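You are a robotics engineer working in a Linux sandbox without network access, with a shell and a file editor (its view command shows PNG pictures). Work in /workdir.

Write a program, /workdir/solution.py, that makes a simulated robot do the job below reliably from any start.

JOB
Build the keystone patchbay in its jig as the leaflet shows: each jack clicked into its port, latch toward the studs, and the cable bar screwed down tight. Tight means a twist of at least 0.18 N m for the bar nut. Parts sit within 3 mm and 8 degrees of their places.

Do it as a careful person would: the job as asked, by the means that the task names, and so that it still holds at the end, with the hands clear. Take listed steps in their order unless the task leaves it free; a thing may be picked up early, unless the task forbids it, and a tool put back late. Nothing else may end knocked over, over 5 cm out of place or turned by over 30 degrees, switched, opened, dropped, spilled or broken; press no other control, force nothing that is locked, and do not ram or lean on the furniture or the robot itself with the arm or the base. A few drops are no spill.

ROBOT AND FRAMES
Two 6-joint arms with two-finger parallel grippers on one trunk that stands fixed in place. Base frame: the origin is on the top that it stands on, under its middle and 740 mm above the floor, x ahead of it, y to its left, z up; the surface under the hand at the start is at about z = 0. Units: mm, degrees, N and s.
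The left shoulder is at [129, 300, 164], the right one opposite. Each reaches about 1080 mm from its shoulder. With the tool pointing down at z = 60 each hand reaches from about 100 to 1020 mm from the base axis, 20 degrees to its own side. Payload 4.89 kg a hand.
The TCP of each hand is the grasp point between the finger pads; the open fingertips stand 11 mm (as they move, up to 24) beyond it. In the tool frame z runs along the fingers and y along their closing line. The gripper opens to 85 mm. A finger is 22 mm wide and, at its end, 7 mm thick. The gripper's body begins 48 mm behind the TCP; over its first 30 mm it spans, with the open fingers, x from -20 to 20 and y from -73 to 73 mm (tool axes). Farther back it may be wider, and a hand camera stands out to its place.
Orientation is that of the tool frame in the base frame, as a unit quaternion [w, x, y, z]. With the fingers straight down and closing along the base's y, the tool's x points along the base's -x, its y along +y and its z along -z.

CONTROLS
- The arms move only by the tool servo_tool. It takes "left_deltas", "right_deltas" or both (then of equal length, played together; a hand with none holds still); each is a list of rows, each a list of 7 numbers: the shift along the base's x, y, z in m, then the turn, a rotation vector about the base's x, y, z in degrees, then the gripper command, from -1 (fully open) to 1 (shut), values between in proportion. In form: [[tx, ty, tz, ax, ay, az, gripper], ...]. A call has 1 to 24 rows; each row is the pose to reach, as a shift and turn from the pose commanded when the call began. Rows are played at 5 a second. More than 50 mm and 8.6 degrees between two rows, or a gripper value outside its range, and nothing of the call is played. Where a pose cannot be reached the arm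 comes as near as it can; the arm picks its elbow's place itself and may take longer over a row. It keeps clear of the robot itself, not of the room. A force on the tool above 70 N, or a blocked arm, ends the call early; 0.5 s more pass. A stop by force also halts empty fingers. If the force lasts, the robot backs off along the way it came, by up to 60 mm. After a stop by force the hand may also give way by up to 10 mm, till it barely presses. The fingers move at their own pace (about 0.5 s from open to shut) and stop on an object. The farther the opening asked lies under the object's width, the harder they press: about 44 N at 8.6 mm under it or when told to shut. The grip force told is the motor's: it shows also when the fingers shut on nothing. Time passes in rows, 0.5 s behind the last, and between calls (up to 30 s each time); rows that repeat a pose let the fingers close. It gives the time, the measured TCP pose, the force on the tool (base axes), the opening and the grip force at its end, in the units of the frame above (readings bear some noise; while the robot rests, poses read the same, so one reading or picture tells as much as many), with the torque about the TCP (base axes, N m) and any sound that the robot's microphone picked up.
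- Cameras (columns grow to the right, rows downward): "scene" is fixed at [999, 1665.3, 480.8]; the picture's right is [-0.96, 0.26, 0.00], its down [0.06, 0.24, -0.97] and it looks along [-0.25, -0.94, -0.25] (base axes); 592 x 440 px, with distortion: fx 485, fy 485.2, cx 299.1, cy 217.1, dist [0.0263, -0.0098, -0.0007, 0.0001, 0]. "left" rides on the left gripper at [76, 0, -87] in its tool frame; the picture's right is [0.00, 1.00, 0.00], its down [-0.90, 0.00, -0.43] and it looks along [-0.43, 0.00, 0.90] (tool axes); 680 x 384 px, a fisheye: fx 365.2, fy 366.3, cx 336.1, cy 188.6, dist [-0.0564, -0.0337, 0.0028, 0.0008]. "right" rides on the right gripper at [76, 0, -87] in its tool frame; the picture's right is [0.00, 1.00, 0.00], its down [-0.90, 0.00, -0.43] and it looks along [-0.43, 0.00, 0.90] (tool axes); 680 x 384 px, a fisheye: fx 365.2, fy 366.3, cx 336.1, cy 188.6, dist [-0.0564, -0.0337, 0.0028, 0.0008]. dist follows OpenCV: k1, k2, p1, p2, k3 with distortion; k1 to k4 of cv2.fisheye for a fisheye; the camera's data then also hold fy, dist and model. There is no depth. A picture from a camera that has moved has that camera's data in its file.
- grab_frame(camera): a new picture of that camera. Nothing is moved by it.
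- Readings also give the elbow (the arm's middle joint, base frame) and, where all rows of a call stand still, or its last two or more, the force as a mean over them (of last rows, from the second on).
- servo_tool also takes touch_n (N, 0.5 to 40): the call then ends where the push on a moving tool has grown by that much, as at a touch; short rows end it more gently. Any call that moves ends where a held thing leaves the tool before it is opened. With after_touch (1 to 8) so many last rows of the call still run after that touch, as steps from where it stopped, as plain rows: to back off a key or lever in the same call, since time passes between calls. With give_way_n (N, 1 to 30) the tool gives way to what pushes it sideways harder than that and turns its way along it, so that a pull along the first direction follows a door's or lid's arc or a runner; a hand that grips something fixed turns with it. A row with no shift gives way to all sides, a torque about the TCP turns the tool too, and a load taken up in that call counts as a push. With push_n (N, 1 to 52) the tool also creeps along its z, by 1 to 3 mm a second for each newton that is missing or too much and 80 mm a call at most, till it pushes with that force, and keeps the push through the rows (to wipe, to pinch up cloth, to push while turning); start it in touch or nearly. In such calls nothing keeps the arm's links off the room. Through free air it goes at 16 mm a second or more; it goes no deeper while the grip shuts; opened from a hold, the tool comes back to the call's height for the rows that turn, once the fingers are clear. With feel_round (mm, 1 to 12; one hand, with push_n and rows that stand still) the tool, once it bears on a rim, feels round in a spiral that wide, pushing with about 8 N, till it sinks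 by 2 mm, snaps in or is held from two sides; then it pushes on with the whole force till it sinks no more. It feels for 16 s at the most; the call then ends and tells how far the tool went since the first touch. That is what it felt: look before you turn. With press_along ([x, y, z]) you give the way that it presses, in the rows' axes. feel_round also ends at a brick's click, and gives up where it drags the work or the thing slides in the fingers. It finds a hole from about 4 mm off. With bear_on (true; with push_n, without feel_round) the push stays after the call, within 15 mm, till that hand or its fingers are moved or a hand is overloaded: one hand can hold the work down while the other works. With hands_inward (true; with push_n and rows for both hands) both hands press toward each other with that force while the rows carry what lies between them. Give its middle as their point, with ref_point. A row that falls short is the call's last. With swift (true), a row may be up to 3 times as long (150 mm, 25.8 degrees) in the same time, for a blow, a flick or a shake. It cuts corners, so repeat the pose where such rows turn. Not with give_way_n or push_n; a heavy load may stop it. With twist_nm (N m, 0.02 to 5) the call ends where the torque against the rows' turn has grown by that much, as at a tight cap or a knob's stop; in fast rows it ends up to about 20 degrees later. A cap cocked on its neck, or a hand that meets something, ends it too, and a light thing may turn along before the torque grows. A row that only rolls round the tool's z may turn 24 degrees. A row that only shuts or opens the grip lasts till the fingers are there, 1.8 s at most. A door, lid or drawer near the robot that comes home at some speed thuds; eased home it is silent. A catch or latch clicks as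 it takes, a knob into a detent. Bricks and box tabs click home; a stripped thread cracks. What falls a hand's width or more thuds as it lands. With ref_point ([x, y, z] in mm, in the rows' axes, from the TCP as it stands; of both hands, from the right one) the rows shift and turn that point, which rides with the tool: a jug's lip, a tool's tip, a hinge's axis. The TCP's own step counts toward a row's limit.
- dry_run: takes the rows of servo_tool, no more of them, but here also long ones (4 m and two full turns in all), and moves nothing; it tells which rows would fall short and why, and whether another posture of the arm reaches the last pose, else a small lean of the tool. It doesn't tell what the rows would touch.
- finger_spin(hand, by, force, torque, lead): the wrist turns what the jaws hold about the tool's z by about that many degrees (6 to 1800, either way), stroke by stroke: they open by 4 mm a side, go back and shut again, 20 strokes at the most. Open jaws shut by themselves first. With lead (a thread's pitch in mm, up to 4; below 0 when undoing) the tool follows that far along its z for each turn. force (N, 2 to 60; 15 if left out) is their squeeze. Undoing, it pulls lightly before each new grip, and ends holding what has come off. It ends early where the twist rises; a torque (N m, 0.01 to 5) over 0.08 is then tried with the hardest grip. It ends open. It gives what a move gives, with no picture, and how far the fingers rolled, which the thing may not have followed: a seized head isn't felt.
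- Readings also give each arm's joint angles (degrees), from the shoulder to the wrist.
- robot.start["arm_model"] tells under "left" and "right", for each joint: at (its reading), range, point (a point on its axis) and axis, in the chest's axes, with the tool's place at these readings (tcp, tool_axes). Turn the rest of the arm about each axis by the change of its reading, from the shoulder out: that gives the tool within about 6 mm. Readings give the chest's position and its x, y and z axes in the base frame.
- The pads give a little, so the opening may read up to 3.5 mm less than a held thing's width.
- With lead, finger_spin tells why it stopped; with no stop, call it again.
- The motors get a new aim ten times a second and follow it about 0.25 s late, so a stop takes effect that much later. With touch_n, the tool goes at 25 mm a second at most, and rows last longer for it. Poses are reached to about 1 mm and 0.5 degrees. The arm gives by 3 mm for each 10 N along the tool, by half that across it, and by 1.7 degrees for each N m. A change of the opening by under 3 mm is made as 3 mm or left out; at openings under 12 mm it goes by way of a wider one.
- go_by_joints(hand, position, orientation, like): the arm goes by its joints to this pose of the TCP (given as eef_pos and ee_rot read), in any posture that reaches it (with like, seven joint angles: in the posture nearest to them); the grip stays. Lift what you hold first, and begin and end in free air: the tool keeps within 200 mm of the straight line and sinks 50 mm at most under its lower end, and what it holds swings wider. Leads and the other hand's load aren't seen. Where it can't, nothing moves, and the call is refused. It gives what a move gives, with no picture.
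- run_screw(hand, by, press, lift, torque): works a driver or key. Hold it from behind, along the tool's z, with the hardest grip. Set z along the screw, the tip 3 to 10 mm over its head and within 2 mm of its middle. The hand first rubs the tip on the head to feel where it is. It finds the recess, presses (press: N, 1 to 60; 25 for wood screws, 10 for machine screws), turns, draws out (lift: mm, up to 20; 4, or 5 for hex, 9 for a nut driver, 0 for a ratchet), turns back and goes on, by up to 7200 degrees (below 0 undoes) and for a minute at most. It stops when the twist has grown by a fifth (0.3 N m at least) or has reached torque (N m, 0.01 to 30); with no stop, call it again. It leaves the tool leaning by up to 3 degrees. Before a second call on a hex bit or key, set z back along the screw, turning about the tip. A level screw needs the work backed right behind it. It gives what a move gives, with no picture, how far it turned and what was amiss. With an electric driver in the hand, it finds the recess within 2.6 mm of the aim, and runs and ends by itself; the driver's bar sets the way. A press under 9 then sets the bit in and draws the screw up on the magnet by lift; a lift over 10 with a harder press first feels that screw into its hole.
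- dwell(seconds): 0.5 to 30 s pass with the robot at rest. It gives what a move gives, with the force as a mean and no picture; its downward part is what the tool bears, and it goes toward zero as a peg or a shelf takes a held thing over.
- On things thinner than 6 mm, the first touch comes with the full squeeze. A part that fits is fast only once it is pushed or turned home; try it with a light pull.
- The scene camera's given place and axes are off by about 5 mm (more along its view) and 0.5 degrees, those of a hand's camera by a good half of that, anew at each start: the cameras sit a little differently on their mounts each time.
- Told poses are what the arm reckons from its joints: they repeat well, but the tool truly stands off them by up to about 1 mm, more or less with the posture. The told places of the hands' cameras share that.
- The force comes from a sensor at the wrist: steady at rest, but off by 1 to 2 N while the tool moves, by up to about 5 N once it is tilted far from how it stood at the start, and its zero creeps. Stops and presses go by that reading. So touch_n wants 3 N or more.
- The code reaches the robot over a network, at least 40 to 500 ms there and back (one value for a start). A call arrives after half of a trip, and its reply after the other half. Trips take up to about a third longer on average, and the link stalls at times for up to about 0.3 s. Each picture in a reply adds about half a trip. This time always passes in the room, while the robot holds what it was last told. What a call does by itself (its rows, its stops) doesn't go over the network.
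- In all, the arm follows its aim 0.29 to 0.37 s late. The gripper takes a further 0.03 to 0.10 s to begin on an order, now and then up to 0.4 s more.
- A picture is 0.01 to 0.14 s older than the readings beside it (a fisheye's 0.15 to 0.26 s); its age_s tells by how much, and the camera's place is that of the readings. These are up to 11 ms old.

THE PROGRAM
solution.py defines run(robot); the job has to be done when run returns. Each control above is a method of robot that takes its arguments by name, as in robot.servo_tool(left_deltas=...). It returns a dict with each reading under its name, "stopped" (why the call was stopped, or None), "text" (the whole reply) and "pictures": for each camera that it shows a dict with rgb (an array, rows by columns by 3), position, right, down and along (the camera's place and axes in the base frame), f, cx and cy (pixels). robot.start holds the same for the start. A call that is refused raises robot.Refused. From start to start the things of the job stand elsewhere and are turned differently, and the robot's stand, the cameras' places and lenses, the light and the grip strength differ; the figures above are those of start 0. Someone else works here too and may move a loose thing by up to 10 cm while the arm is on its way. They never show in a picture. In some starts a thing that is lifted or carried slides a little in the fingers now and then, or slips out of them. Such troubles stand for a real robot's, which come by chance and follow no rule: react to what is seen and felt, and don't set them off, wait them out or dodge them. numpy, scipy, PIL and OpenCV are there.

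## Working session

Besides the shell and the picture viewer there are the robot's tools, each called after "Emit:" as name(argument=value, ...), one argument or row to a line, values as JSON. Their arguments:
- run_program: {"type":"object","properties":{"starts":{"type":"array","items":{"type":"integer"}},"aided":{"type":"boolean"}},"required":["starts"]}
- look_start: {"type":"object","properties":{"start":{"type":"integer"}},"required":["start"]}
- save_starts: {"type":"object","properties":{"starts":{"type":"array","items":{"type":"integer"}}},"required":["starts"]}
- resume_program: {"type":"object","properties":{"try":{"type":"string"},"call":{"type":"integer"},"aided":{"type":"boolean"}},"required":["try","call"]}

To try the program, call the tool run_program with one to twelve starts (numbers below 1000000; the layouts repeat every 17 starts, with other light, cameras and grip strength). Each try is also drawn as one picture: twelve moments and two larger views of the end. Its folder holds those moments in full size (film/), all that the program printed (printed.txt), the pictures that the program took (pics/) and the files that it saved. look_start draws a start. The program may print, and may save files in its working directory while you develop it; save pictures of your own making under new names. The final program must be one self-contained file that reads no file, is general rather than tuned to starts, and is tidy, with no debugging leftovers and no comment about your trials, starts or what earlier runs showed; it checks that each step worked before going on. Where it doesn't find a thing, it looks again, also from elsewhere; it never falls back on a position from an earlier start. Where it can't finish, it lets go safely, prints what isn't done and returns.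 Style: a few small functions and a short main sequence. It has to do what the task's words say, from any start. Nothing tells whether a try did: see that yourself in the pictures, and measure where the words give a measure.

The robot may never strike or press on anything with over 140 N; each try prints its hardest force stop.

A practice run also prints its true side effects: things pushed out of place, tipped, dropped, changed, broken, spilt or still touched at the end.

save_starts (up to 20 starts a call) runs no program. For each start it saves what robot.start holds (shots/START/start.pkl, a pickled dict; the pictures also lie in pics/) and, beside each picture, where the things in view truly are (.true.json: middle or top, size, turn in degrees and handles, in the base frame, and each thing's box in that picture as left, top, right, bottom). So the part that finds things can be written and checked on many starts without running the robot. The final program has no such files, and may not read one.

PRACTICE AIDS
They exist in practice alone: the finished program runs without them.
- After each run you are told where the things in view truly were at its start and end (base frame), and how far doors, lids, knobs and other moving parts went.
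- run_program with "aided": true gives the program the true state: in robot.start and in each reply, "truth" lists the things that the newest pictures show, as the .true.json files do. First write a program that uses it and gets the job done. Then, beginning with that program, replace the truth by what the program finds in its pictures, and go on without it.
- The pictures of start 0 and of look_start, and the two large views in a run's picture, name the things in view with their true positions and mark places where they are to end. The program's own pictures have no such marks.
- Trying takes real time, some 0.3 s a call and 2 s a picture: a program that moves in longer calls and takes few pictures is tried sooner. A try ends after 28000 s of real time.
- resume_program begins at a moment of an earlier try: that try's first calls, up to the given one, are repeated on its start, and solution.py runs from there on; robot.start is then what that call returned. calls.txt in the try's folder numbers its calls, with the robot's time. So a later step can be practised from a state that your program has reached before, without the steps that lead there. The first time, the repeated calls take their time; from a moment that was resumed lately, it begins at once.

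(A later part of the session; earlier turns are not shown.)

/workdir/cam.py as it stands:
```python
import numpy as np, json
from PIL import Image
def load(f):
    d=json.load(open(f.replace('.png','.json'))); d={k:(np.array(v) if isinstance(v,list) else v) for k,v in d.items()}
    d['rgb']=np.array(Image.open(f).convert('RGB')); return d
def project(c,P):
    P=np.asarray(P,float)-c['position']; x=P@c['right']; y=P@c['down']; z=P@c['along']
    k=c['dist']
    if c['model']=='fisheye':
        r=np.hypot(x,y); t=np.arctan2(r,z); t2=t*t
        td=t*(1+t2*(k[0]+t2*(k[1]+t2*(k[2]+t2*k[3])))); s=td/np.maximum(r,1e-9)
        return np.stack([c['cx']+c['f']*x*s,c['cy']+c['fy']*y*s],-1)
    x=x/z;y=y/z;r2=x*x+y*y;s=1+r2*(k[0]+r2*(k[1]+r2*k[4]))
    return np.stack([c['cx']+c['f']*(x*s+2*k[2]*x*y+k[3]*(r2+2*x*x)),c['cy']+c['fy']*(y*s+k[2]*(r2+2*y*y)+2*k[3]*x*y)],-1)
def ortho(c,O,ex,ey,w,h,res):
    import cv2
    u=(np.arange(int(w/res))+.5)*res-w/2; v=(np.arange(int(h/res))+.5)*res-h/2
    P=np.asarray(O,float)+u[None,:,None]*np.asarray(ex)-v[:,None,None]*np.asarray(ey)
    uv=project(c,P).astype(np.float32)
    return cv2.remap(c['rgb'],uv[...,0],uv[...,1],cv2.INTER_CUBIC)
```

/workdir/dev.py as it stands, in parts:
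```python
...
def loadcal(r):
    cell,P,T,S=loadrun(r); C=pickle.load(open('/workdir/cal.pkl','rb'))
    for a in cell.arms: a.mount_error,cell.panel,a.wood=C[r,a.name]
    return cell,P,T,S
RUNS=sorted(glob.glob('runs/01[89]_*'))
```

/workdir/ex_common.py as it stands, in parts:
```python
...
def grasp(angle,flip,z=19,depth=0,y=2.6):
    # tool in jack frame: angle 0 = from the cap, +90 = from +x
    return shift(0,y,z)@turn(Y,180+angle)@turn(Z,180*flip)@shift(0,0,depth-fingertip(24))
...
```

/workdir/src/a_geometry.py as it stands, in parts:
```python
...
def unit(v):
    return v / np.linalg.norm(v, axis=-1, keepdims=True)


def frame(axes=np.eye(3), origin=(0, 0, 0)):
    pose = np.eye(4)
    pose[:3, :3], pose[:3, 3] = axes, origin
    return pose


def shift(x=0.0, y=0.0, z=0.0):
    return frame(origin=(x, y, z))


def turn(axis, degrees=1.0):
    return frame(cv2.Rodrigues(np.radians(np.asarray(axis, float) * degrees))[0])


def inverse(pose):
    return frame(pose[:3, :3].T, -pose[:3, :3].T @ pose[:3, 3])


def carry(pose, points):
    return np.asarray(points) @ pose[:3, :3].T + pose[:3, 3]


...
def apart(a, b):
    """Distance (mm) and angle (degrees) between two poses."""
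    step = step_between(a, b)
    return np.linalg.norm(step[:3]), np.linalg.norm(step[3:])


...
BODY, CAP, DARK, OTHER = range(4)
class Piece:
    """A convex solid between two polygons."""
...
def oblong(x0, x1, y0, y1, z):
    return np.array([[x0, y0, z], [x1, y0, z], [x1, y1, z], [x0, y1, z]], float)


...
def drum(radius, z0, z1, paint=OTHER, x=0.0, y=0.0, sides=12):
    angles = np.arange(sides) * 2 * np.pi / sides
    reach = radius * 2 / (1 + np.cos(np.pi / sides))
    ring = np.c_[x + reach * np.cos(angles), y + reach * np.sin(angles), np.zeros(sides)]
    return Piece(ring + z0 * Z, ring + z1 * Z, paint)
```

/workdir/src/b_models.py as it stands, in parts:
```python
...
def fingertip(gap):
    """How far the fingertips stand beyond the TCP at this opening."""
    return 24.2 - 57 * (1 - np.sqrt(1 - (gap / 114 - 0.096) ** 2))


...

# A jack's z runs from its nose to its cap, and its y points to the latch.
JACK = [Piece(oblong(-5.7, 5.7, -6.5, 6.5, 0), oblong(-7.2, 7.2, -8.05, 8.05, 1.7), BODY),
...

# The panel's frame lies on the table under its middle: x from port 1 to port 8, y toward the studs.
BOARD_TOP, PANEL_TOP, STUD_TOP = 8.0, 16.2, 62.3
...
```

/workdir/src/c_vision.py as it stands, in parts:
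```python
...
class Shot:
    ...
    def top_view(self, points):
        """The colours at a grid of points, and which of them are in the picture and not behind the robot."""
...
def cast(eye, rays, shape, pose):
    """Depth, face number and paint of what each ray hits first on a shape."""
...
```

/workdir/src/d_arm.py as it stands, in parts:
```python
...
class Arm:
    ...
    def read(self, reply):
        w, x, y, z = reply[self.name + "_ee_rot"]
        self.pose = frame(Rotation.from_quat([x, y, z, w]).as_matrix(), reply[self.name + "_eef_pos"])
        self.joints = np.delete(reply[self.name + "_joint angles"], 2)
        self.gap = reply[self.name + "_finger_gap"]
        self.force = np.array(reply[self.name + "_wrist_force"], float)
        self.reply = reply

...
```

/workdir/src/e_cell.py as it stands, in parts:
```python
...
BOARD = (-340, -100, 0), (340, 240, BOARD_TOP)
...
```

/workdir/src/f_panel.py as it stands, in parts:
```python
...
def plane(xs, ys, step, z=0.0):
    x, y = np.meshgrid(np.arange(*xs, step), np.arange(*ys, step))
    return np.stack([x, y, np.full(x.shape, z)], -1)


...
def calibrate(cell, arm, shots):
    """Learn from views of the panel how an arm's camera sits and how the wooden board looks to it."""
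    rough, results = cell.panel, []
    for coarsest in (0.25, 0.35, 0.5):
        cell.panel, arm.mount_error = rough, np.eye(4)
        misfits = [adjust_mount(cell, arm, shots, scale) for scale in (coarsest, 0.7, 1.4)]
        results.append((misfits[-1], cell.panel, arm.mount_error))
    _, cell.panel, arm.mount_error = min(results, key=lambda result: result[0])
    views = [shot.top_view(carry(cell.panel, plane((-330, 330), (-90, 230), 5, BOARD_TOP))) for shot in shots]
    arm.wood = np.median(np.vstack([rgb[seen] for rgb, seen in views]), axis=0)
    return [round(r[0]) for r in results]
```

View /workdir/v/a.png

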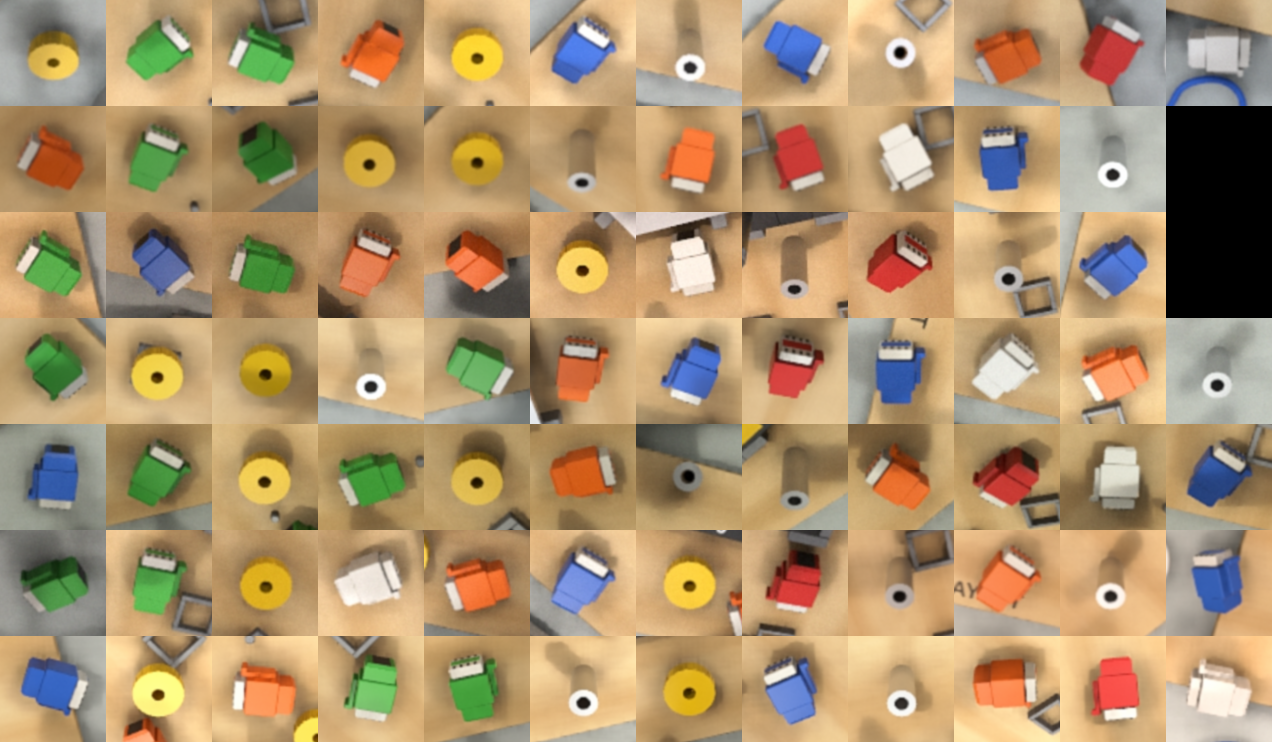

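```bash
cd /workdir; python3 - <<'E'
s=open('src/f_panel.py').read()
s=s.replace("    return [round(r[0]) for r in results]\n","")
open('src/f_panel.py','w').write(s)
s=open('src/b_models.py').read()
a=s.index("# A jack's z runs"); b=s.index("# The panel's frame lies")
s=s[:a]+'''class Kind:
    """A kind of part about the middle of its bounding box: how it can rest, be gripped and be turned into itself."""

    def __init__(self, name, shape, rests, grips, depths, twins=(np.eye(4),)):
        corners = np.vstack([piece.corners for piece in shape])
        self.name, self.rests, self.twins = name, rests, twins
        self.middle, self.half = (corners.max(0) + corners.min(0)) / 2, np.ptp(corners, axis=0) / 2
        self.shape = [Piece(*np.split(piece.corners - self.middle, 2), piece.paint) for piece in shape]
        self.grasps = [(grip @ turn(Y, angle) @ turn(Z, flip) @ shift(z=depth - fingertip(self.width(grip))), depth)
                       for grip in grips for angle in range(0, 360, 15) for flip in (0, 180) for depth in depths]

    def width(self, grasp):
        return 2 * np.abs(grasp[:3, 1]) @ self.half

    def resting(self, ground, step):
        """Its poses on a point of the ground, on each face that it rests on and turned in steps of so many degrees."""
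        for rest in self.rests:
            yaws = [0] if self.round(rest) else range(0, 360, step)
            yield [shift(*ground + np.abs(rest[2, :3]) @ self.half * Z) @ turn(Z, yaw) @ rest for yaw in yaws]

    def round(self, pose):
        """Whether it looks the same at any yaw in this pose."""
        return len(self.twins) > 4 and abs(pose[2, 2]) > 0.7


def twins(step):
    return [turn(Z, yaw) @ turn(X, flip) for flip in (0, 180) for yaw in range(0, 360, step)]


# A jack's z runs from its nose to its cap, and its y points to the latch.
JACK = Kind("jack", [
    Piece(oblong(-5.7, 5.7, -6.5, 6.5, 0), oblong(-7.2, 7.2, -8.05, 8.05, 1.7), BODY),
    box(-7.2, 7.2, -8.05, 8.05, 1.7, 9.3, BODY), box(-8.1, 8.1, -9.65, 9.65, 9.3, 26.1, BODY),
    box(-4.3, 4.3, 10.2, 13, 10.9, 26.1, BODY), box(-4.3, 4.3, 10.2, 14.9, 26.1, 28.5, BODY),
    box(-6.85, 6.85, -8, 8, 26.1, 31.2, CAP), box(-2.35, 2.35, -7.5, 7.5, 31, 31.3, BODY),
    box(-6, 6, -4.5, 4.5, -0.05, 0.1, DARK),
    *(box(x - 1.35, x + 1.35, y - 0.85, y + 0.85, 31, 31.3) for x in (-5.2, 5.2) for y in (-5.3, -1.8, 1.8, 5.3))],
    rests=[np.eye(4), turn(Y, 90), turn(Y, -90), turn(X, 90), turn(X, -90), turn(X, 180)],
    grips=[shift(z=2.9), shift(0, -2.6, 2.4) @ turn(Z, 90), shift(y=-2.6) @ turn(X, 90)], depths=(3.5, 0.5, -2.5))
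SPACER = Kind("spacer", [drum(7, 0.1, 33.9, sides=16), drum(6.9, 0, 34, CAP, sides=16), drum(3.2, -0.1, 34.1, DARK)],
              rests=[np.eye(4), turn(Y, 90)], grips=[np.eye(4)], depths=(0, -4), twins=twins(30))
NUT = Kind("nut", [drum(13, 0, 15, BODY, sides=20), drum(3, -0.1, 15.1, DARK)],
           rests=[np.eye(4), turn(Y, 90)], grips=[np.eye(4)], depths=(3.5, 0), twins=twins(30))
BAR = Kind("bar", [box(-120, 120, -9, 9, 0, 5, CAP), *(drum(3.2, -0.1, 5.1, DARK, x) for x in (-108, 108)),
                   *(drum(2, -0.1, 5.1, DARK, x, sides=8) for x in range(-84, 85, 24))],
           rests=[np.eye(4)], grips=[shift(x) for x in (0, -40, 40)], depths=(6.5, 0.5), twins=twins(180))

'''+s[b:]
open('src/b_models.py','w').write(s)
E
cat > src/g_parts.py <<'E'


# ---------------------------------------------------------------- finding the parts

# Hue, its tolerance and the least saturation of each colour, in a picture balanced by the board's wood.
HUES = {"blue": (124, 35, 0.28), "green": (-127, 25, 0.35), "red": (-3, 17, 0.45),
        "orange": (-39, 14, 0.58), "yellow": (-79, 11, 0.58)}
KINDS = dict.fromkeys(["blue", "green", "red", "orange", "white"], JACK) | {"yellow": NUT, "steel": SPACER}
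LABEL = [box(-124, -100, -27, -9, BOARD_TOP, PANEL_TOP)]


class Part:
    """A part of the kit: roughly placed until it has been examined, loose until it has been fitted."""

    def __init__(self, kind, colour, pose, score=0.0):
        self.kind, self.colour, self.pose, self.score = kind, colour, pose, score
        self.examined = self.fitted = False

    def box(self):
        reach = np.hypot(*np.sort(self.kind.half)[1:]) if self.kind is JACK else self.kind.half[0] + 3
        half = self.kind.half if self.examined or self.kind is BAR else np.array([reach, reach, self.kind.half[2]])
        return self.pose, (-half, half)


def above(values, level, softness):
    return np.clip((values - level) / softness + 0.5, 0, 1).astype(np.float32)


def evidence(shot, points):
    """How much each of a level grid of points shows of each colour, and which of the points are seen."""
    def tones(rgb):
        red, green, blue = np.moveaxis(np.log((rgb + 8.0) / (shot.arm.wood + 8)), -1, 0)
        return (red + green + blue) / 3, (red - green + 0.2) + 1j * (blue - green - 0.32)

    rgb, seen = shot.top_view(points)
    window = 2 * int(32 / np.linalg.norm(points[0, 1] - points[0, 0])) + 1
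    (light, tone), (ground_light, ground_tone) = tones(rgb), tones(cv2.medianBlur(rgb.astype(np.uint8), window))
    maps = {colour: above(np.abs(tone), least, 0.1)
            * above(tolerance, np.abs(np.angle(tone * np.exp(-1j * np.radians(hue)), deg=True)), 6)
            for colour, (hue, tolerance, least) in HUES.items()}
    light, on_wood = light - ground_light, above(np.abs(ground_tone), 0.25, 0.1)
    maps["pale"] = above(0.22, np.abs(tone), 0.1) * above(light, -0.45, 0.2)
    maps["white"] = maps["pale"] * above(light, 0.13 - 0.3 * on_wood, 0.1)
    maps["dark"], maps["light"] = above(-light, 0.7, 0.3), light.astype(np.float32)
    maps["odd"] = above(np.hypot(light, 1.5 * np.abs(tone - ground_tone)), 0.2, 0.2)
    return maps, seen


def ground_level(x, y):
    """The height of the board or the table at a place in the panel's frame."""
    (x0, y0, _), (x1, y1, _) = BOARD
    return BOARD_TOP * ((x0 < x) & (x < x1) & (y0 < y) & (y < y1))


def disc_mean(values, outer, inner=0.0):
    distance = np.hypot(*np.mgrid[-6:7, -6:7]) * 1.5
    weights = above(outer, distance, 1.5) * above(distance, inner - 1, 1.5)
    return cv2.filter2D(values, -1, weights / weights.sum())


def spot_parts(cell, shots):
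    """Put what the shots show in the place of the loose parts known in the region that they cover."""
    grid = plane((-540, 540), (-240, 345), 1.5)
    x, y = grid[..., 0], grid[..., 1]
    grid[..., 2] = ground_level(x, y)
    known = [(part.kind.shape, part.pose) for part in cell.parts if part.fitted or part.kind is BAR]
    sums, weights = dict.fromkeys(KINDS, 0.0), dict.fromkeys(KINDS, 0.0)
    for shot, height in itertools.product(shots, (12, 34)):
        points, eye = carry(cell.panel, grid + height * Z), shot.pose[:3, 3]
        maps, seen = evidence(shot, points)
        for shape, pose in [(LABEL, cell.panel), *known]:
            hit = cast(eye, unit(points - eye).reshape(-1, 3), shape, pose)[0].reshape(seen.shape) < np.inf
            seen &= ~ndimage.binary_dilation(hit, iterations=2)
        weight = disc_mean(seen.astype(np.float32), 7) ** 4 * (400 / np.linalg.norm(points - eye, axis=-1)) ** 4
        if height == 12:
            scores = {colour: disc_mean(maps[colour], 8) for colour in KINDS if colour != "steel"}
        else:
            bore = disc_mean(maps["light"], 6.5, 5) - disc_mean(maps["light"], 2)
            scores = {"steel": np.clip(bore / 0.6, 0, 1) * disc_mean(maps["pale"], 6.5, 5)}
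        for colour, score in scores.items():
            sums[colour], weights[colour] = sums[colour] + weight * score, weights[colour] + weight
    found = []
    for colour, kind in KINDS.items():
        score = sums[colour] / (weights[colour] + 0.15) * ((y < 245) | (np.abs(x) > 265))
        peaks = (score > 0.25) & (score == ndimage.maximum_filter(score, 15))
        found += [Part(kind, colour, cell.panel @ shift(*point + kind.half[2] * Z), value)
                  for point, value in zip(grid[peaks], score[peaks])]
    return found,sums,weights
E
cat > t4.py <<'E'
from dev import *
for r in RUNS:
    cell,P,T,S=loadcal(r); t0=time.time()
    cell.parts=[Part(BAR,'white',P@shift(0,130,22.5))]
    F,sums,weights=spot_parts(cell,[s for k,s in S.items() if k[0] in 'sc'])
    good=[];bad=[]
    for p in F:
        d=[(np.linalg.norm(p.pose[:2,3]-t['centre'][:2]),t['name']) for t in T if p.kind.name in t['name']]
        if d and min(d)[0]<14: good.append(f"{p.colour[:2]}{p.score:.2f}/{min(d)[0]:.0f}")
        else: bad.append(f"{p.colour[:2]}{p.score:.2f}@{carry(inverse(P),p.pose[:3,3])[:2].round().astype(int)}")
    print(r[-2:],round(time.time()-t0),len(good),*good,'\n     BAD',*bad)
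E
python3 t4.py
```

```text
17 6 15 bl0.98/1 bl0.99/3 gr0.99/3 gr0.97/8 re0.96/7 or0.99/7 or0.98/8 wh0.96/1 wh0.47/13 wh0.45/12 wh0.40/13 ye0.96/3 ye0.98/4 st0.93/1 st0.82/2 
     BAD bl0.25@[-443  -92] bl0.45@[-539  -90] bl0.26@[-380  -89] bl0.26@[-374  -70] bl0.44@[-538  -55] bl0.25@[-429  -48] wh0.74@[  69 -240] wh0.40@[ 223 -205] wh0.45@[ 185 -130] wh0.41@[  74 -123] wh0.57@[ 152 -112] wh0.28@[  97 -106] wh0.72@[-536  -79] wh0.29@[-123  -27] wh0.41@[125 -25] wh0.33@[-540  -27] wh0.25@[ 83 -20] wh0.36@[261 -12] wh0.29@[-540   12] wh0.29@[127  26] wh0.29@[-210   52] wh0.27@[-325  101] wh0.28@[-62 119] wh0.29@[ -5 119] wh0.28@[-118  120] wh0.26@[-122  132] wh0.28@[-65 143] wh0.44@[-34 230] wh0.29@[270 252] st0.46@[ 210 -188] st0.30@[ 133 -127] st0.29@[ 151 -127] st0.27@[-344  -88] st0.26@[-409  -54] st0.25@[-196  -38] st0.36@[-523  -37] st0.40@[-87 -10] st0.33@[-64 -10] st0.29@[-45 -10] st0.29@[-24 -10] st0.25@[243  -2] st0.25@[23  1] st0.33@[-529   -1]
21 6 14 bl0.98/4 bl0.97/6 gr1.00/8 gr0.96/9 re0.97/3 or0.93/5 or0.98/6 wh0.41/14 wh0.38/13 wh0.94/6 ye0.99/5 ye0.98/5 st0.91/1 st0.92/1 
     BAD bl0.27@[-403  -95] bl0.28@[-477  -93] bl0.48@[-540  -92] bl0.29@[-498  -91] bl0.28@[-442  -90] bl0.29@[-373  -83] bl0.53@[-540  -54] bl0.28@[-471  -51] bl0.27@[-444  -48] bl0.28@[-427  -46] wh0.59@[  18 -240] wh0.62@[  98 -121] wh0.45@[ 179 -119] wh0.48@[  62 -109] wh0.33@[323 -78] wh0.31@[-540  -74] wh0.25@[-328  -49] wh0.29@[-115  -29] wh0.36@[126 -25] wh0.36@[539 -23] wh0.29@[-505  -27] wh0.25@[-408  -26] wh0.40@[-540  -26] wh0.25@[-381  -19] wh0.26@[528  16] wh0.78@[495  19] wh0.36@[-540   15] wh0.27@[126  27] wh0.50@[519  34] wh0.37@[304  97] wh0.27@[-104  119] wh0.32@[-67 119] wh0.35@[-67 143] wh0.28@[  5 201] st0.36@[  18 -213] st0.51@[ 160 -193] st0.73@[  19 -192] st0.51@[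  79 -127] st0.29@[  98 -127] st0.28@[-400  -98] st0.28@[-388  -97] st0.30@[-456  -96] st0.27@[-489  -94] st0.27@[-505  -58] st0.25@[-478  -57] st0.25@[-445  -55] st0.31@[-412  -53] st0.48@[-528  -38] st0.37@[-511  -36] st0.29@[-531  -24] st0.54@[530 -18] st0.42@[-85 -10] st0.38@[-64 -10] st0.37@[-43  -9] st0.35@[-22  -9] st0.32@[-3 -9] st0.29@[17 -9] st0.28@[38 -9] st0.29@[51 -9] st0.27@[78 -9] st0.36@[-540   -3] st0.30@[-102   -1] st0.34@[-521    1] st0.25@[-482    2] st0.47@[489  16] st0.50@[370  41] st0.26@[534  48] st0.27@[208  56] st0.27@[-153  224]
18 6 17 bl0.97/4 gr0.99/3 gr0.97/8 re1.00/3 or0.99/4 or0.97/3 wh0.41/12 wh0.41/12 wh0.99/3 wh0.46/12 wh0.41/11 wh0.49/13 wh0.34/14 ye0.99/5 ye0.99/5 st0.92/2 st0.80/1 
     BAD bl0.26@[-407  -95] bl0.28@[-470  -94] bl0.26@[-491  -93] bl0.45@[-539  -90] bl0.30@[-375  -68] bl0.47@[-540  -54] bl0.26@[-466  -51] bl0.26@[-427  -48] bl0.95@[391  13] wh0.70@[  66 -239] wh0.50@[ 214 -192] wh0.32@[ 185 -129] wh0.35@[  74 -122] wh0.52@[ 154 -111] wh0.32@[  98 -106] wh0.39@[-123  -26] wh0.38@[126 -25] wh0.41@[-540  -27] wh0.33@[-540   13] wh0.30@[376  22] wh0.28@[126  28] wh0.26@[423  30] wh0.28@[-109  119] wh0.26@[-124  131] wh0.28@[-62 142] wh0.27@[ 62 143] wh0.28@[-165  208] st0.30@[ 210 -183] st0.32@[ 134 -127] st0.40@[ 149 -126] st0.26@[-404  -98] st0.29@[-460  -96] st0.26@[-419  -96] st0.28@[-481  -94] st0.28@[-382  -94] st0.25@[-535  -62] st0.32@[-409  -53] st0.40@[-529  -38] st0.26@[-505  -27] st0.33@[-532  -24] st0.42@[-87  -9] st0.34@[-66  -9] st0.30@[-45  -9] st0.29@[-24  -9] st0.26@[-4 -9] st0.28@[-540   -3] st0.26@[23  2] st0.25@[44  2] st0.26@[-522    1] st0.25@[210  57]
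19 6 15 bl0.99/7 bl0.99/8 gr0.99/4 gr0.96/5 re0.98/5 or0.97/5 or0.98/2 wh0.49/12 wh0.44/13 wh1.00/3 wh0.38/13 ye0.97/6 ye1.00/4 st0.92/2 st0.94/1 
     BAD bl0.28@[-473  -94] bl0.44@[-539  -93] bl0.28@[-495  -92] bl0.27@[-443  -90] bl0.29@[-377  -88] bl0.47@[-540  -53] bl0.27@[-473  -51] bl0.27@[-446  -48] bl0.26@[-417  -46] wh0.74@[  65 -240] wh0.45@[ 215 -193] wh0.31@[ 183 -130] wh0.37@[  74 -123] wh0.51@[ 152 -111] wh0.29@[-540  -74] wh0.27@[-324  -38] wh0.29@[-116  -30] wh0.37@[126 -25] wh0.30@[-516  -27] wh0.42@[-540  -26] wh0.25@[-384  -20] wh0.25@[-323    4] wh0.34@[-541   13] wh0.38@[-125   26] wh0.29@[125  27] wh0.27@[-67 119] wh0.31@[-12 119] wh0.28@[-96 121] wh0.28@[-123  134] wh0.38@[-171  192] wh0.26@[ -9 242] st0.46@[  64 -207] st0.56@[ 209 -187] st0.38@[ 128 -127] st0.35@[ 149 -127] st0.27@[-407  -99] st0.26@[-389  -97] st0.27@[-458  -96] st0.27@[-428  -94] st0.26@[-416  -54] st0.28@[-197  -39] st0.38@[-530  -38] st0.36@[-506  -36] st0.27@[-533  -24] st0.39@[-87 -10] st0.33@[-65 -10] st0.32@[-44 -10] st0.29@[-23 -10] st0.25@[-3 -9] st0.26@[-541   -3] st0.30@[-520    0] st0.25@[208  47]
20 6 15 bl0.97/2 bl0.98/4 gr1.00/5 gr0.97/3 re0.98/2 or0.99/6 or0.92/4 wh0.45/13 wh0.39/12 wh1.00/3 wh0.39/13 wh0.38/12 ye0.96/5 st0.88/1 st0.85/0 
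     BAD bl0.27@[-405  -96] bl0.29@[-481  -92] bl0.44@[-540  -91] bl0.27@[-454  -90] bl0.26@[-433  -90] bl0.29@[-375  -82] bl0.47@[-539  -54] bl0.28@[-455  -50] bl0.28@[-434  -47] wh0.72@[  64 -240] wh0.40@[ 225 -208] wh0.31@[ 217 -175] wh0.57@[ 182 -126] wh0.62@[  73 -123] wh0.70@[ 154 -111] wh0.47@[ 100 -107] wh0.34@[  29 -102] wh0.37@[125 -24] wh0.33@[-127  -26] wh0.39@[-541  -27] wh0.28@[-512  -27] wh0.27@[-278   -9] wh0.34@[-541   15] wh0.38@[-126   25] wh0.39@[125  28] wh0.30@[-325  100] wh0.29@[467 120] wh0.28@[ 64 119] wh0.31@[ -7 119] wh0.32@[-66 143] wh0.49@[206 232] ye0.96@[388 -26] ye0.26@[-112  -11] st0.38@[  65 -208] st0.51@[ 212 -194] st0.30@[  71 -189] st0.31@[ 151 -126] st0.30@[-409  -99] st0.28@[-387  -95] st0.29@[-474  -95] st0.32@[-459  -95] st0.29@[-445  -93] st0.30@[-433  -93] st0.26@[-535  -88] st0.27@[-536  -61] st0.27@[-513  -58] st0.26@[-501  -56] st0.29@[-470  -56] st0.27@[-441  -54] st0.33@[-414  -54] st0.46@[-522  -36] st0.25@[-198  -30] st0.41@[-88 -11] st0.31@[-65 -10] st0.32@[-44 -10] st0.32@[-23 -10] st0.27@[ -2 -10] st0.29@[31 -9] st0.28@[52 -9] st0.36@[-103    0] st0.38@[-541   -3] st0.29@[-511    0] st0.32@[-55 107] st0.25@[439 121] st0.29@[-82 120] st0.57@[-46 236]
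22 7 14 bl1.00/3 bl0.99/6 gr1.00/4 gr0.92/3 re0.97/6 or1.00/4 or1.00/1 wh0.96/4 wh0.38/13 wh0.42/13 ye0.97/5 ye0.98/4 st0.95/0 st0.94/1 
     BAD bl0.28@[-458  -94] bl0.28@[-487  -93] bl0.46@[-539  -91] bl0.30@[-377  -89] bl0.46@[-539  -54] bl0.28@[-455  -49] bl0.27@[-436  -47] bl0.27@[-421  -47] wh0.62@[  17 -239] wh0.52@[ 158 -239] wh0.75@[  71 -116] wh0.94@[ 106 -113] wh0.28@[ 166 -108] wh0.43@[ 95 -74] wh0.28@[-494  -28] wh0.27@[-115  -28] wh0.34@[-539  -27] wh0.25@[-128  -25] wh0.37@[127 -24] wh0.26@[539 -23] wh0.35@[-539   14] wh0.77@[496  19] wh0.30@[-323   22] wh0.25@[-125   25] wh0.44@[125  30] wh0.37@[517  34] wh0.43@[122  45] wh0.29@[-274   53] wh0.41@[360  88] wh0.35@[386 109] wh0.28@[-58 143] wh0.43@[128 192] wh0.32@[-277  220] st0.30@[  17 -212] st0.39@[ 158 -207] st0.82@[  19 -191] st0.59@[ 160 -185] st0.29@[  20 -172] st0.32@[  85 -126] st0.33@[  98 -126] st0.31@[-457  -95] st0.35@[-419  -95] st0.26@[-494  -94] st0.29@[-382  -94] st0.26@[-377  -65] st0.26@[-535  -63] st0.26@[-500  -58] st0.27@[-461  -56] st0.25@[-445  -55] st0.31@[-410  -53] st0.41@[-529  -37] st0.30@[-503  -37] st0.41@[-532  -25] st0.53@[526 -17] st0.36@[-86 -10] st0.35@[-64 -10] st0.36@[-43 -10] st0.35@[-22 -10] st0.31@[ -1 -10] st0.25@[ 20 -10] st0.44@[505  -3] st0.27@[-101   -1] st0.34@[-521    0] st0.30@[-532   12] st0.48@[493  13] st0.38@[-361   26] st0.27@[118  36] st0.48@[371  39] st0.29@[539  39] st0.27@[211  48] st0.29@[533  51] st0.44@[362 150]
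23 6 17 bl0.97/6 bl0.99/4 gr1.00/5 gr0.96/9 re1.00/2 or0.98/8 or0.96/2 wh0.33/11 wh0.46/13 wh0.41/13 wh0.46/12 wh0.39/13 wh0.98/1 ye0.98/4 ye0.98/3 st0.83/1 st0.91/1 
     BAD bl0.27@[-410  -96] bl0.27@[-473  -95] bl0.27@[-496  -94] bl0.50@[-539  -92] bl0.27@[-442  -92] bl0.29@[-373  -71] bl0.48@[-539  -55] bl0.29@[-503  -55] bl0.26@[-464  -52] bl0.25@[-446  -50] bl0.26@[-427  -48] bl0.25@[-409  -48] wh0.66@[  69 -239] wh0.42@[ 215 -238] wh0.46@[ 213 -189] wh0.35@[ 216 -171] wh0.50@[ 181 -126] wh0.38@[  75 -119] wh0.69@[ 153 -111] wh0.37@[  97 -107] wh0.40@[ 23 -82] wh0.30@[-122  -27] wh0.41@[-539  -28] wh0.38@[125 -24] wh0.29@[-540   13] wh0.31@[-285   75] wh0.33@[-66 119] wh0.25@[-102  120] wh0.28@[-123  130] wh0.36@[-62 143] wh0.26@[  7 143] wh0.26@[ 63 143] wh0.37@[ 41 227] st0.30@[  65 -209] st0.48@[ 210 -186] st0.38@[ 136 -126] st0.42@[ 150 -126] st0.26@[-404  -99] st0.28@[-464  -97] st0.27@[-481  -95] st0.27@[-422  -95] st0.25@[-535  -62] st0.30@[-409  -54] st0.26@[-196  -40] st0.34@[-523  -37] st0.40@[-86 -11] st0.31@[-64 -10] st0.30@[-44 -10] st0.27@[-23 -10] st0.31@[-540   -5] st0.27@[-514   -1] st0.27@[24  2] st0.25@[44  2] st0.27@[442 123]
24 7 16 bl0.98/6 bl0.98/5 gr1.00/8 gr0.99/7 re0.99/6 or0.96/2 or0.96/3 wh0.34/12 wh1.00/4 wh0.42/14 wh0.42/14 wh0.39/12 ye0.99/3 ye0.98/3 st0.89/1 st0.88/1 
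     BAD bl0.28@[-388  -94] bl0.50@[-538  -93] bl0.27@[-485  -93] bl0.27@[-443  -92] bl0.29@[-372  -77] bl0.49@[-538  -56] bl0.29@[-484  -54] bl0.25@[-450  -49] bl0.27@[-426  -47] wh0.67@[  19 -240] wh0.37@[ 160 -238] wh0.70@[ 101 -111] wh0.46@[  55 -107] wh0.31@[-522  -74] wh0.38@[-224  -48] wh0.37@[127 -24] wh0.28@[-128  -24] wh0.29@[-498  -28] wh0.40@[-539  -27] wh0.73@[497  19] wh0.38@[-539   12] wh0.38@[368  26] wh0.27@[518  37] wh0.34@[370  79] wh0.32@[-64 119] wh0.28@[-34 119] wh0.28@[-116  120] wh0.26@[ 63 143] wh0.33@[-156  166] wh0.36@[101 202] ye0.27@[-110  -11] st0.53@[  19 -208] st0.76@[  20 -192] st0.52@[ 163 -188] st0.31@[  21 -169] st0.38@[  79 -126] st0.36@[  99 -126] st0.44@[ 79 -93] st0.26@[-403  -99] st0.29@[-425  -95] st0.25@[-495  -58] st0.28@[-411  -54] st0.55@[531 -15] st0.29@[-506  -28] st0.42@[-531  -26] st0.41@[-86 -10] st0.33@[-65 -10] st0.31@[-44 -10] st0.28@[-23  -9] st0.27@[-4 -9] st0.38@[505  -2] st0.25@[65  2] st0.43@[494  13] st0.29@[-532   12] st0.38@[539  41] st0.38@[372  40] st0.27@[210  58]
25 6 15 bl0.96/7 bl0.98/3 gr0.99/6 gr0.98/5 re1.00/5 or0.94/8 or0.98/5 wh0.50/12 wh0.99/5 wh0.44/12 wh0.40/13 ye0.99/7 ye0.97/5 st0.98/1 st0.99/1 
     BAD bl0.26@[-469  -93] bl0.26@[-487  -92] bl0.45@[-540  -90] bl0.28@[-442  -90] bl0.31@[-375  -67] bl0.49@[-540  -54] bl0.27@[-474  -51] bl0.26@[-449  -49] bl0.27@[-428  -48] wh0.76@[  65 -240] wh0.36@[ 218 -221] wh0.53@[ 212 -191] wh0.55@[ 180 -127] wh0.62@[  74 -123] wh0.78@[ 153 -112] wh0.51@[  96 -108] wh0.47@[-540  -78] wh0.40@[288 -59] wh0.36@[-117  -50] wh0.34@[-123  -27] wh0.41@[124 -26] wh0.27@[-501  -27] wh0.40@[-539  -26] wh0.35@[-540   15] wh0.29@[-126   25] wh0.27@[126  28] wh0.34@[388  58] wh0.37@[-186   67] wh0.36@[154  88] wh0.35@[-62 142] wh0.32@[ 16 228] wh0.42@[-22 231] st0.30@[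  64 -207] st0.34@[ 209 -182] st0.33@[ 134 -128] st0.27@[ 150 -127] st0.28@[-400  -99] st0.28@[-414  -97] st0.28@[-451  -94] st0.28@[-382  -94] st0.26@[-471  -57] st0.26@[-456  -55] st0.29@[-413  -54] st0.48@[-524  -36] st0.36@[-504  -36] st0.26@[-197  -31] st0.40@[-86 -11] st0.34@[-65 -11] st0.32@[-44 -10] st0.30@[-24 -10] st0.28@[ -3 -10] st0.27@[31 -9] st0.26@[51 -9] st0.29@[-102    0] st0.37@[-528    0] st0.37@[-500    1] st0.29@[210  55] st0.31@[-75 238]
27 6 13 bl0.97/7 bl0.96/4 gr1.00/4 gr0.99/4 re0.99/4 or0.99/7 or0.85/9 wh0.39/12 wh0.98/4 wh0.43/12 ye0.98/6 st0.93/1 st0.82/1 
     BAD bl0.28@[-406  -96] bl0.28@[-478  -92] bl0.28@[-385  -91] bl0.51@[-538  -91] bl0.29@[-444  -90] bl0.29@[-505  -90] bl0.29@[-374  -74] bl0.48@[-539  -54] bl0.26@[-464  -48] bl0.27@[-446  -48] bl0.27@[-416  -46] wh0.65@[  19 -241] wh0.29@[ 161 -239] wh0.28@[ 194 -143] wh0.64@[ 101 -123] wh0.62@[  69 -112] wh0.46@[ 173 -110] wh0.39@[ 42 -90] wh0.36@[-195  -72] wh0.28@[-527  -72] wh0.42@[-245  -57] wh0.42@[539 -23] wh0.33@[127 -25] wh0.35@[-127  -27] wh0.35@[-539  -25] wh0.79@[498  19] wh0.26@[-126   24] wh0.32@[125  29] wh0.39@[521  34] wh0.34@[-101   85] wh0.28@[ -7 118] wh0.27@[ 63 119] wh0.38@[-64 119] wh0.36@[-36 119] wh0.27@[-105  120] wh0.36@[-298  125] wh0.27@[-123  130] wh0.27@[ 60 143] wh0.40@[319 168] ye0.97@[299 -89] ye0.29@[-112  -12] st0.40@[  18 -210] st0.54@[ 162 -193] st0.83@[  17 -192] st0.26@[  97 -128] st0.35@[  73 -127] st0.27@[-412  -97] st0.28@[-396  -97] st0.29@[-384  -94] st0.31@[-448  -93] st0.28@[-432  -93] st0.32@[-534  -60] st0.30@[-506  -57] st0.27@[-489  -56] st0.28@[-444  -54] st0.28@[-413  -52] st0.26@[-196  -37] st0.32@[-508  -36] st0.26@[-487  -35] st0.52@[-523  -34] st0.44@[527 -17] st0.29@[-65 -12] st0.26@[-44 -11] st0.41@[-86 -10] st0.29@[-102    0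] st0.32@[-531    0] st0.48@[494  14] st0.34@[-504    2] st0.39@[372  39] st0.27@[534  51] st0.25@[208  57]
28 6 16 bl0.97/3 bl0.98/4 gr0.99/2 gr0.96/6 re1.00/4 or0.99/4 or0.97/1 wh0.41/12 wh0.33/13 wh0.32/11 wh1.00/3 wh0.38/11 ye0.98/7 ye0.99/4 st0.84/2 st0.81/2 
     BAD bl0.28@[-470  -92] bl0.47@[-539  -90] bl0.28@[-373  -75] bl0.50@[-540  -53] bl0.26@[-457  -47] bl0.28@[-426  -47] wh0.71@[  67 -239] wh0.42@[ 218 -194] wh0.49@[ 216 -173] wh0.54@[ 181 -124] wh0.56@[  75 -122] wh0.69@[ 154 -111] wh0.50@[  98 -107] wh0.40@[-229  -58] wh0.37@[125 -26] wh0.45@[-124  -27] wh0.25@[ 10 -21] wh0.26@[ 37 -21] wh0.40@[-540  -24] wh0.27@[-509  -24] wh0.30@[262   7] wh0.27@[-245    6] wh0.31@[-540   16] wh0.28@[-125   24] wh0.25@[-45 119] wh0.27@[-104  120] wh0.26@[ 61 143] wh0.25@[-63 143] wh0.26@[ 95 229] wh0.35@[262 306] ye0.27@[-111  -10] st0.34@[  65 -209] st0.51@[ 210 -188] st0.28@[  69 -187] st0.31@[ 151 -126] st0.25@[-410  -96] st0.27@[-455  -94] st0.26@[-422  -93] st0.25@[-445  -53] st0.27@[-409  -53] st0.48@[-522  -34] st0.27@[ -3 -11] st0.44@[-86 -10] st0.35@[-65 -10] st0.33@[-44 -10] st0.29@[-23  -9] st0.26@[31 -9] st0.29@[78 -8] st0.30@[376   4] st0.32@[-102    0] st0.26@[45  2] st0.28@[-522    2]
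29 6 16 bl1.00/5 bl0.99/3 gr0.99/5 gr1.00/2 re0.97/3 or0.96/9 or0.96/5 wh0.47/12 wh0.47/12 wh0.42/13 wh0.40/13 wh0.97/2 ye0.98/5 ye0.99/5 st0.90/1 st0.81/1 
     BAD bl0.27@[-404  -98] bl0.27@[-471  -96] bl0.42@[-539  -94] bl0.26@[-452  -92] bl0.28@[-373  -78] bl0.46@[-540  -56] bl0.26@[-468  -52] wh0.75@[  66 -240] wh0.53@[ 214 -190] wh0.41@[ 217 -172] wh0.42@[ 185 -129] wh0.32@[  75 -120] wh0.52@[ 154 -111] wh0.39@[ 100 -106] wh0.27@[-117  -31] wh0.40@[125 -26] wh0.33@[-540  -29] wh0.26@[-513  -29] wh0.29@[-540   11] wh0.25@[125  28] wh0.42@[194  60] wh0.26@[-324   58] wh0.32@[462 119] wh0.30@[ 63 118] wh0.28@[-63 118] wh0.31@[ -3 119] wh0.36@[-102  119] wh0.35@[-264  201] wh0.37@[-224  208] wh0.32@[222 220] wh0.29@[-24 231] ye0.26@[-111  -11] st0.40@[  66 -208] st0.61@[ 211 -193] st0.37@[ 135 -127] st0.37@[ 151 -126] st0.27@[-408  -99] st0.27@[-458  -97] st0.29@[-422  -97] st0.30@[-406  -56] st0.28@[-198  -40] st0.32@[-531  -39] st0.33@[-534  -26] st0.37@[-87 -11] st0.28@[-65 -11] st0.27@[-44 -10] st0.26@[-23 -10] st0.27@[45  1] st0.26@[66  2] st0.44@[-53 235]
30 6 17 bl1.00/4 bl0.96/7 gr0.99/3 gr0.99/3 re0.97/3 or0.79/11 or0.92/3 wh0.95/3 wh0.40/13 wh0.44/13 wh0.51/13 wh0.37/14 wh0.43/12 ye0.96/6 ye0.90/5 st0.80/1 st0.89/2 
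     BAD bl0.27@[-392  -95] bl0.46@[-539  -95] bl0.25@[-456  -94] bl0.28@[-507  -93] bl0.26@[-372  -80] bl0.53@[-539  -56] bl0.27@[-493  -54] bl0.25@[-437  -49] bl0.25@[-421  -47] wh0.66@[  19 -240] wh0.27@[ 160 -239] wh0.60@[ 102 -121] wh0.38@[ 162 -107] wh0.48@[  55 -106] wh0.46@[184 -51] wh0.29@[-119  -28] wh0.40@[127 -24] wh0.29@[539 -21] wh0.39@[-539  -27] wh0.74@[498  18] wh0.26@[128  25] wh0.33@[-124   26] wh0.47@[521  34] wh0.31@[-68 119] wh0.28@[-100  121] wh0.28@[ 65 143] wh0.29@[-67 143] wh0.37@[ 54 227] wh0.30@[ 87 230] st0.39@[  17 -208] st0.54@[ 161 -192] st0.84@[  20 -192] st0.32@[  99 -127] st0.54@[  81 -125] st0.29@[-461  -97] st0.27@[-486  -96] st0.29@[-422  -95] st0.32@[-529  -37] st0.29@[-197  -32] st0.26@[-532  -25] st0.56@[530 -17] st0.40@[-85 -10] st0.33@[-64 -10] st0.32@[-43  -9] st0.30@[-22  -9] st0.28@[-2 -9] st0.27@[17 -9] st0.25@[52 -9] st0.45@[506  -3] st0.26@[-103   -1] st0.49@[489  18] st0.47@[371  42] st0.27@[209  56] st0.28@[370 347]
31 7 13 bl1.00/3 bl0.99/2 gr0.99/3 gr0.97/5 re0.96/5 or0.97/5 or0.92/10 wh0.42/13 wh0.95/4 ye0.95/5 ye0.97/5 st0.86/1 st0.89/1 
     BAD bl0.29@[-401  -96] bl0.28@[-456  -95] bl0.29@[-389  -95] bl0.42@[-533  -93] bl0.27@[-489  -93] bl0.27@[-435  -93] bl0.31@[-372  -81] bl0.50@[-540  -56] bl0.26@[-476  -53] bl0.27@[-437  -50] bl0.27@[-407  -50] wh0.48@[  18 -240] wh0.26@[ 156 -240] wh0.61@[  69 -112] wh0.67@[  97 -111] wh0.44@[ 169 -111] wh0.42@[-540  -78] wh0.44@[ 97 -61] wh0.37@[-539  -29] wh0.28@[-512  -29] wh0.32@[-128  -27] wh0.40@[126 -25] wh0.48@[538 -25] wh0.31@[-540   12] wh0.76@[498  14] wh0.37@[-125   26] wh0.25@[354  32] wh0.60@[519  34] wh0.39@[211  47] wh0.51@[366  70] wh0.39@[154  90] wh0.35@[-183   99] wh0.37@[249 105] wh0.44@[415 119] wh0.30@[-123  129] wh0.35@[-62 143] wh0.35@[ 67 143] st0.51@[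 159 -193] st0.61@[  19 -192] st0.36@[  79 -124] st0.29@[-390  -98] st0.30@[-420  -96] st0.28@[-444  -95] st0.26@[-377  -68] st0.28@[-534  -63] st0.29@[-501  -59] st0.26@[-486  -59] st0.29@[-399  -57] st0.25@[-195  -39] st0.59@[-521  -38] st0.31@[-504  -38] st0.45@[529 -19] st0.41@[-87 -10] st0.33@[-65 -10] st0.31@[-44  -9] st0.32@[-23  -9] st0.28@[-3 -9] st0.29@[16 -9] st0.28@[78 -9] st0.39@[504  -5] st0.36@[-530   -3] st0.35@[-102   -1] st0.25@[-501    0] st0.62@[489  14] st0.46@[372  37] st0.30@[534  49] st0.29@[211  54] st0.38@[-73 237] st0.38@[-43 237]
```

```bash
cd /workdir; python3 - <<'E'
s=open('src/g_parts.py').read()
s=s.replace('''    window = 2 * int(32 / np.linalg.norm(points[0, 1] - points[0, 0])) + 1
    (light, tone), (ground_light, ground_tone) = tones(rgb), tones(cv2.medianBlur(rgb.astype(np.uint8), window))
''','''    light, tone = tones(rgb)
    ground = np.where((seen & (light > -0.65))[..., None], rgb, np.minimum(shot.arm.wood * TABLE_TO_WOOD, 255))
    window = 2 * int(32 / np.linalg.norm(points[0, 1] - points[0, 0])) + 1
    ground_light, ground_tone = tones(cv2.medianBlur(ground.astype(np.uint8), window))
''')
s=s.replace('''LABEL =''','''TABLE_TO_WOOD = np.array([0.88, 1.06, 1.42])
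LABEL =''')
a=s.index("    found = []\n    for colour, kind")
s=s[:a]+'''    places = carry(cell.panel, grid)
    possible = (y < 245) | (np.abs(x) > 265)
    for base in [np.zeros(3)] + [arm.shoulder for arm in cell.arms]:
        possible &= np.linalg.norm((places - base)[..., :2], axis=-1) > 82
    for colour, kind in KINDS.items():
        score = sums[colour] / (weights[colour] + 0.15) * possible
        covered = [part for part in cell.parts if part.colour == colour and part.kind is kind and not part.fitted
                   and weights[colour].flat[np.linalg.norm(places - part.pose[:3, 3], axis=-1).argmin()] > 0.6]
        cell.parts = [part for part in cell.parts if part not in covered]
        blobs, count = ndimage.label(score > least)
        for blob in (blobs == number + 1 for number in range(count)):
            part = Part(kind, colour, shift(*places[blob].mean(0) + kind.half[2] * Z), score[blob].max())
            if all(apart(part.pose, other.pose)[0] > 16 for other in cell.parts):
                cell.parts.append(part)


class Search:
    """The colours that some shots show around a point, to lay the shape of a part over."""

    def __init__(self, part, shots, reach):
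        self.kind, self.size = part.kind, np.linalg.norm(part.kind.half)
        self.step, self.rim = max(1, self.size / 40), int(reach / max(1, self.size / 40))
        half = (int((1.25 * self.size + 4) / self.step) + self.rim) * self.step
        self.points = plane((-half, half + 0.1), (-half, half + 0.1), self.step) + part.pose[:3, 3]
        self.views = []
        for shot in shots:
            maps, seen = evidence(shot, self.points)
            names = part.colour, "white" if part.colour == "white" else "pale", "dark", "odd"
            self.views.append((shot.pose[:3, 3], np.stack([(maps.get(name, 0) - 0.45) * seen for name in names], -1)))

    def match(self, pose):
        """The pose shifted to where its paints fit best, how much speaks for it, and what share of the most."""
        score, most, core = 0.0, 0.0, self.points[self.rim:-self.rim, self.rim:-self.rim]
        for eye, maps in self.views:
            depth, _, paint = cast(eye, unit(core - eye).reshape(-1, 3), self.kind.shape, pose)
            covered = depth.reshape(core.shape[:2]) < np.inf
            pattern = np.eye(4)[paint.reshape(covered.shape)] * covered[..., None] * (1, 1, 2.5, 0.2)
            most += 0.55 * pattern.sum()
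            fringe = ndimage.binary_dilation(covered, iterations=4) & ~ndimage.binary_dilation(covered)
            pattern[..., BODY] -= 0.5 * (fringe - fringe.sum() / fringe.size)
            score = score + cv2.matchTemplate(maps.astype(np.float32), pattern.astype(np.float32), cv2.TM_CCORR)
        _, best, _, (column, row) = cv2.minMaxLoc(score)
        return shift((column - self.rim) * self.step, (row - self.rim) * self.step) @ pose, best, best / most
'''
s=s.replace("def spot_parts(cell, shots):","def spot_parts(cell, shots, least=0.55):")
open('src/g_parts.py','w').write(s)
E
cat > t4.py <<'E'
from dev import *
out={}
for r in RUNS:
    cell,P,T,S=loadcal(r); t0=time.time()
    cell.parts=[Part(BAR,'white',P@shift(0,130,22.5))]
    spot_parts(cell,[s for k,s in S.items() if k[0] in 'sc'])
    good=[];bad=[];lab={}
    for p in cell.parts[1:]:
        d=[(np.linalg.norm(p.pose[:2,3]-t['centre'][:2]),i) for i,t in enumerate(T) if p.kind.name in t['name']]
        if d and min(d)[0]<14: good.append((p.score,min(d)[0])); lab[min(d)[1]]=(p.colour,p.pose)
        else: bad.append(f"{p.colour[:2]}{p.score:.2f}@{carry(inverse(P),p.pose[:3,3])[:2].round().astype(int)}")
    out[r]=lab
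    print(r[-2:],len(good),len(T),np.min(good,0)[0].round(2),np.max(good,0)[1].round(1),'BAD',*bad)
pickle.dump(out,open('lab.pkl','wb'))
E
python3 t4.py
```

```text
17 12 12 0.82 4.3 BAD
21 12 12 0.91 4.9 BAD
18 11 11 0.8 4.1 BAD bl0.95@[389  16]
19 12 12 0.92 4.1 BAD
20 11 11 0.85 3.9 BAD ye0.96@[391 -28]
22 12 12 0.92 5.0 BAD
23 12 12 0.83 6.4 BAD
24 12 12 0.88 4.3 BAD
25 12 12 0.94 6.1 BAD
27 11 11 0.82 4.3 BAD ye0.97@[300 -92]
28 12 12 0.81 5.1 BAD
29 12 12 0.81 5.4 BAD
30 12 12 0.79 8.1 BAD
31 12 12 0.86 4.5 BAD st0.59@[-522  -38]
```

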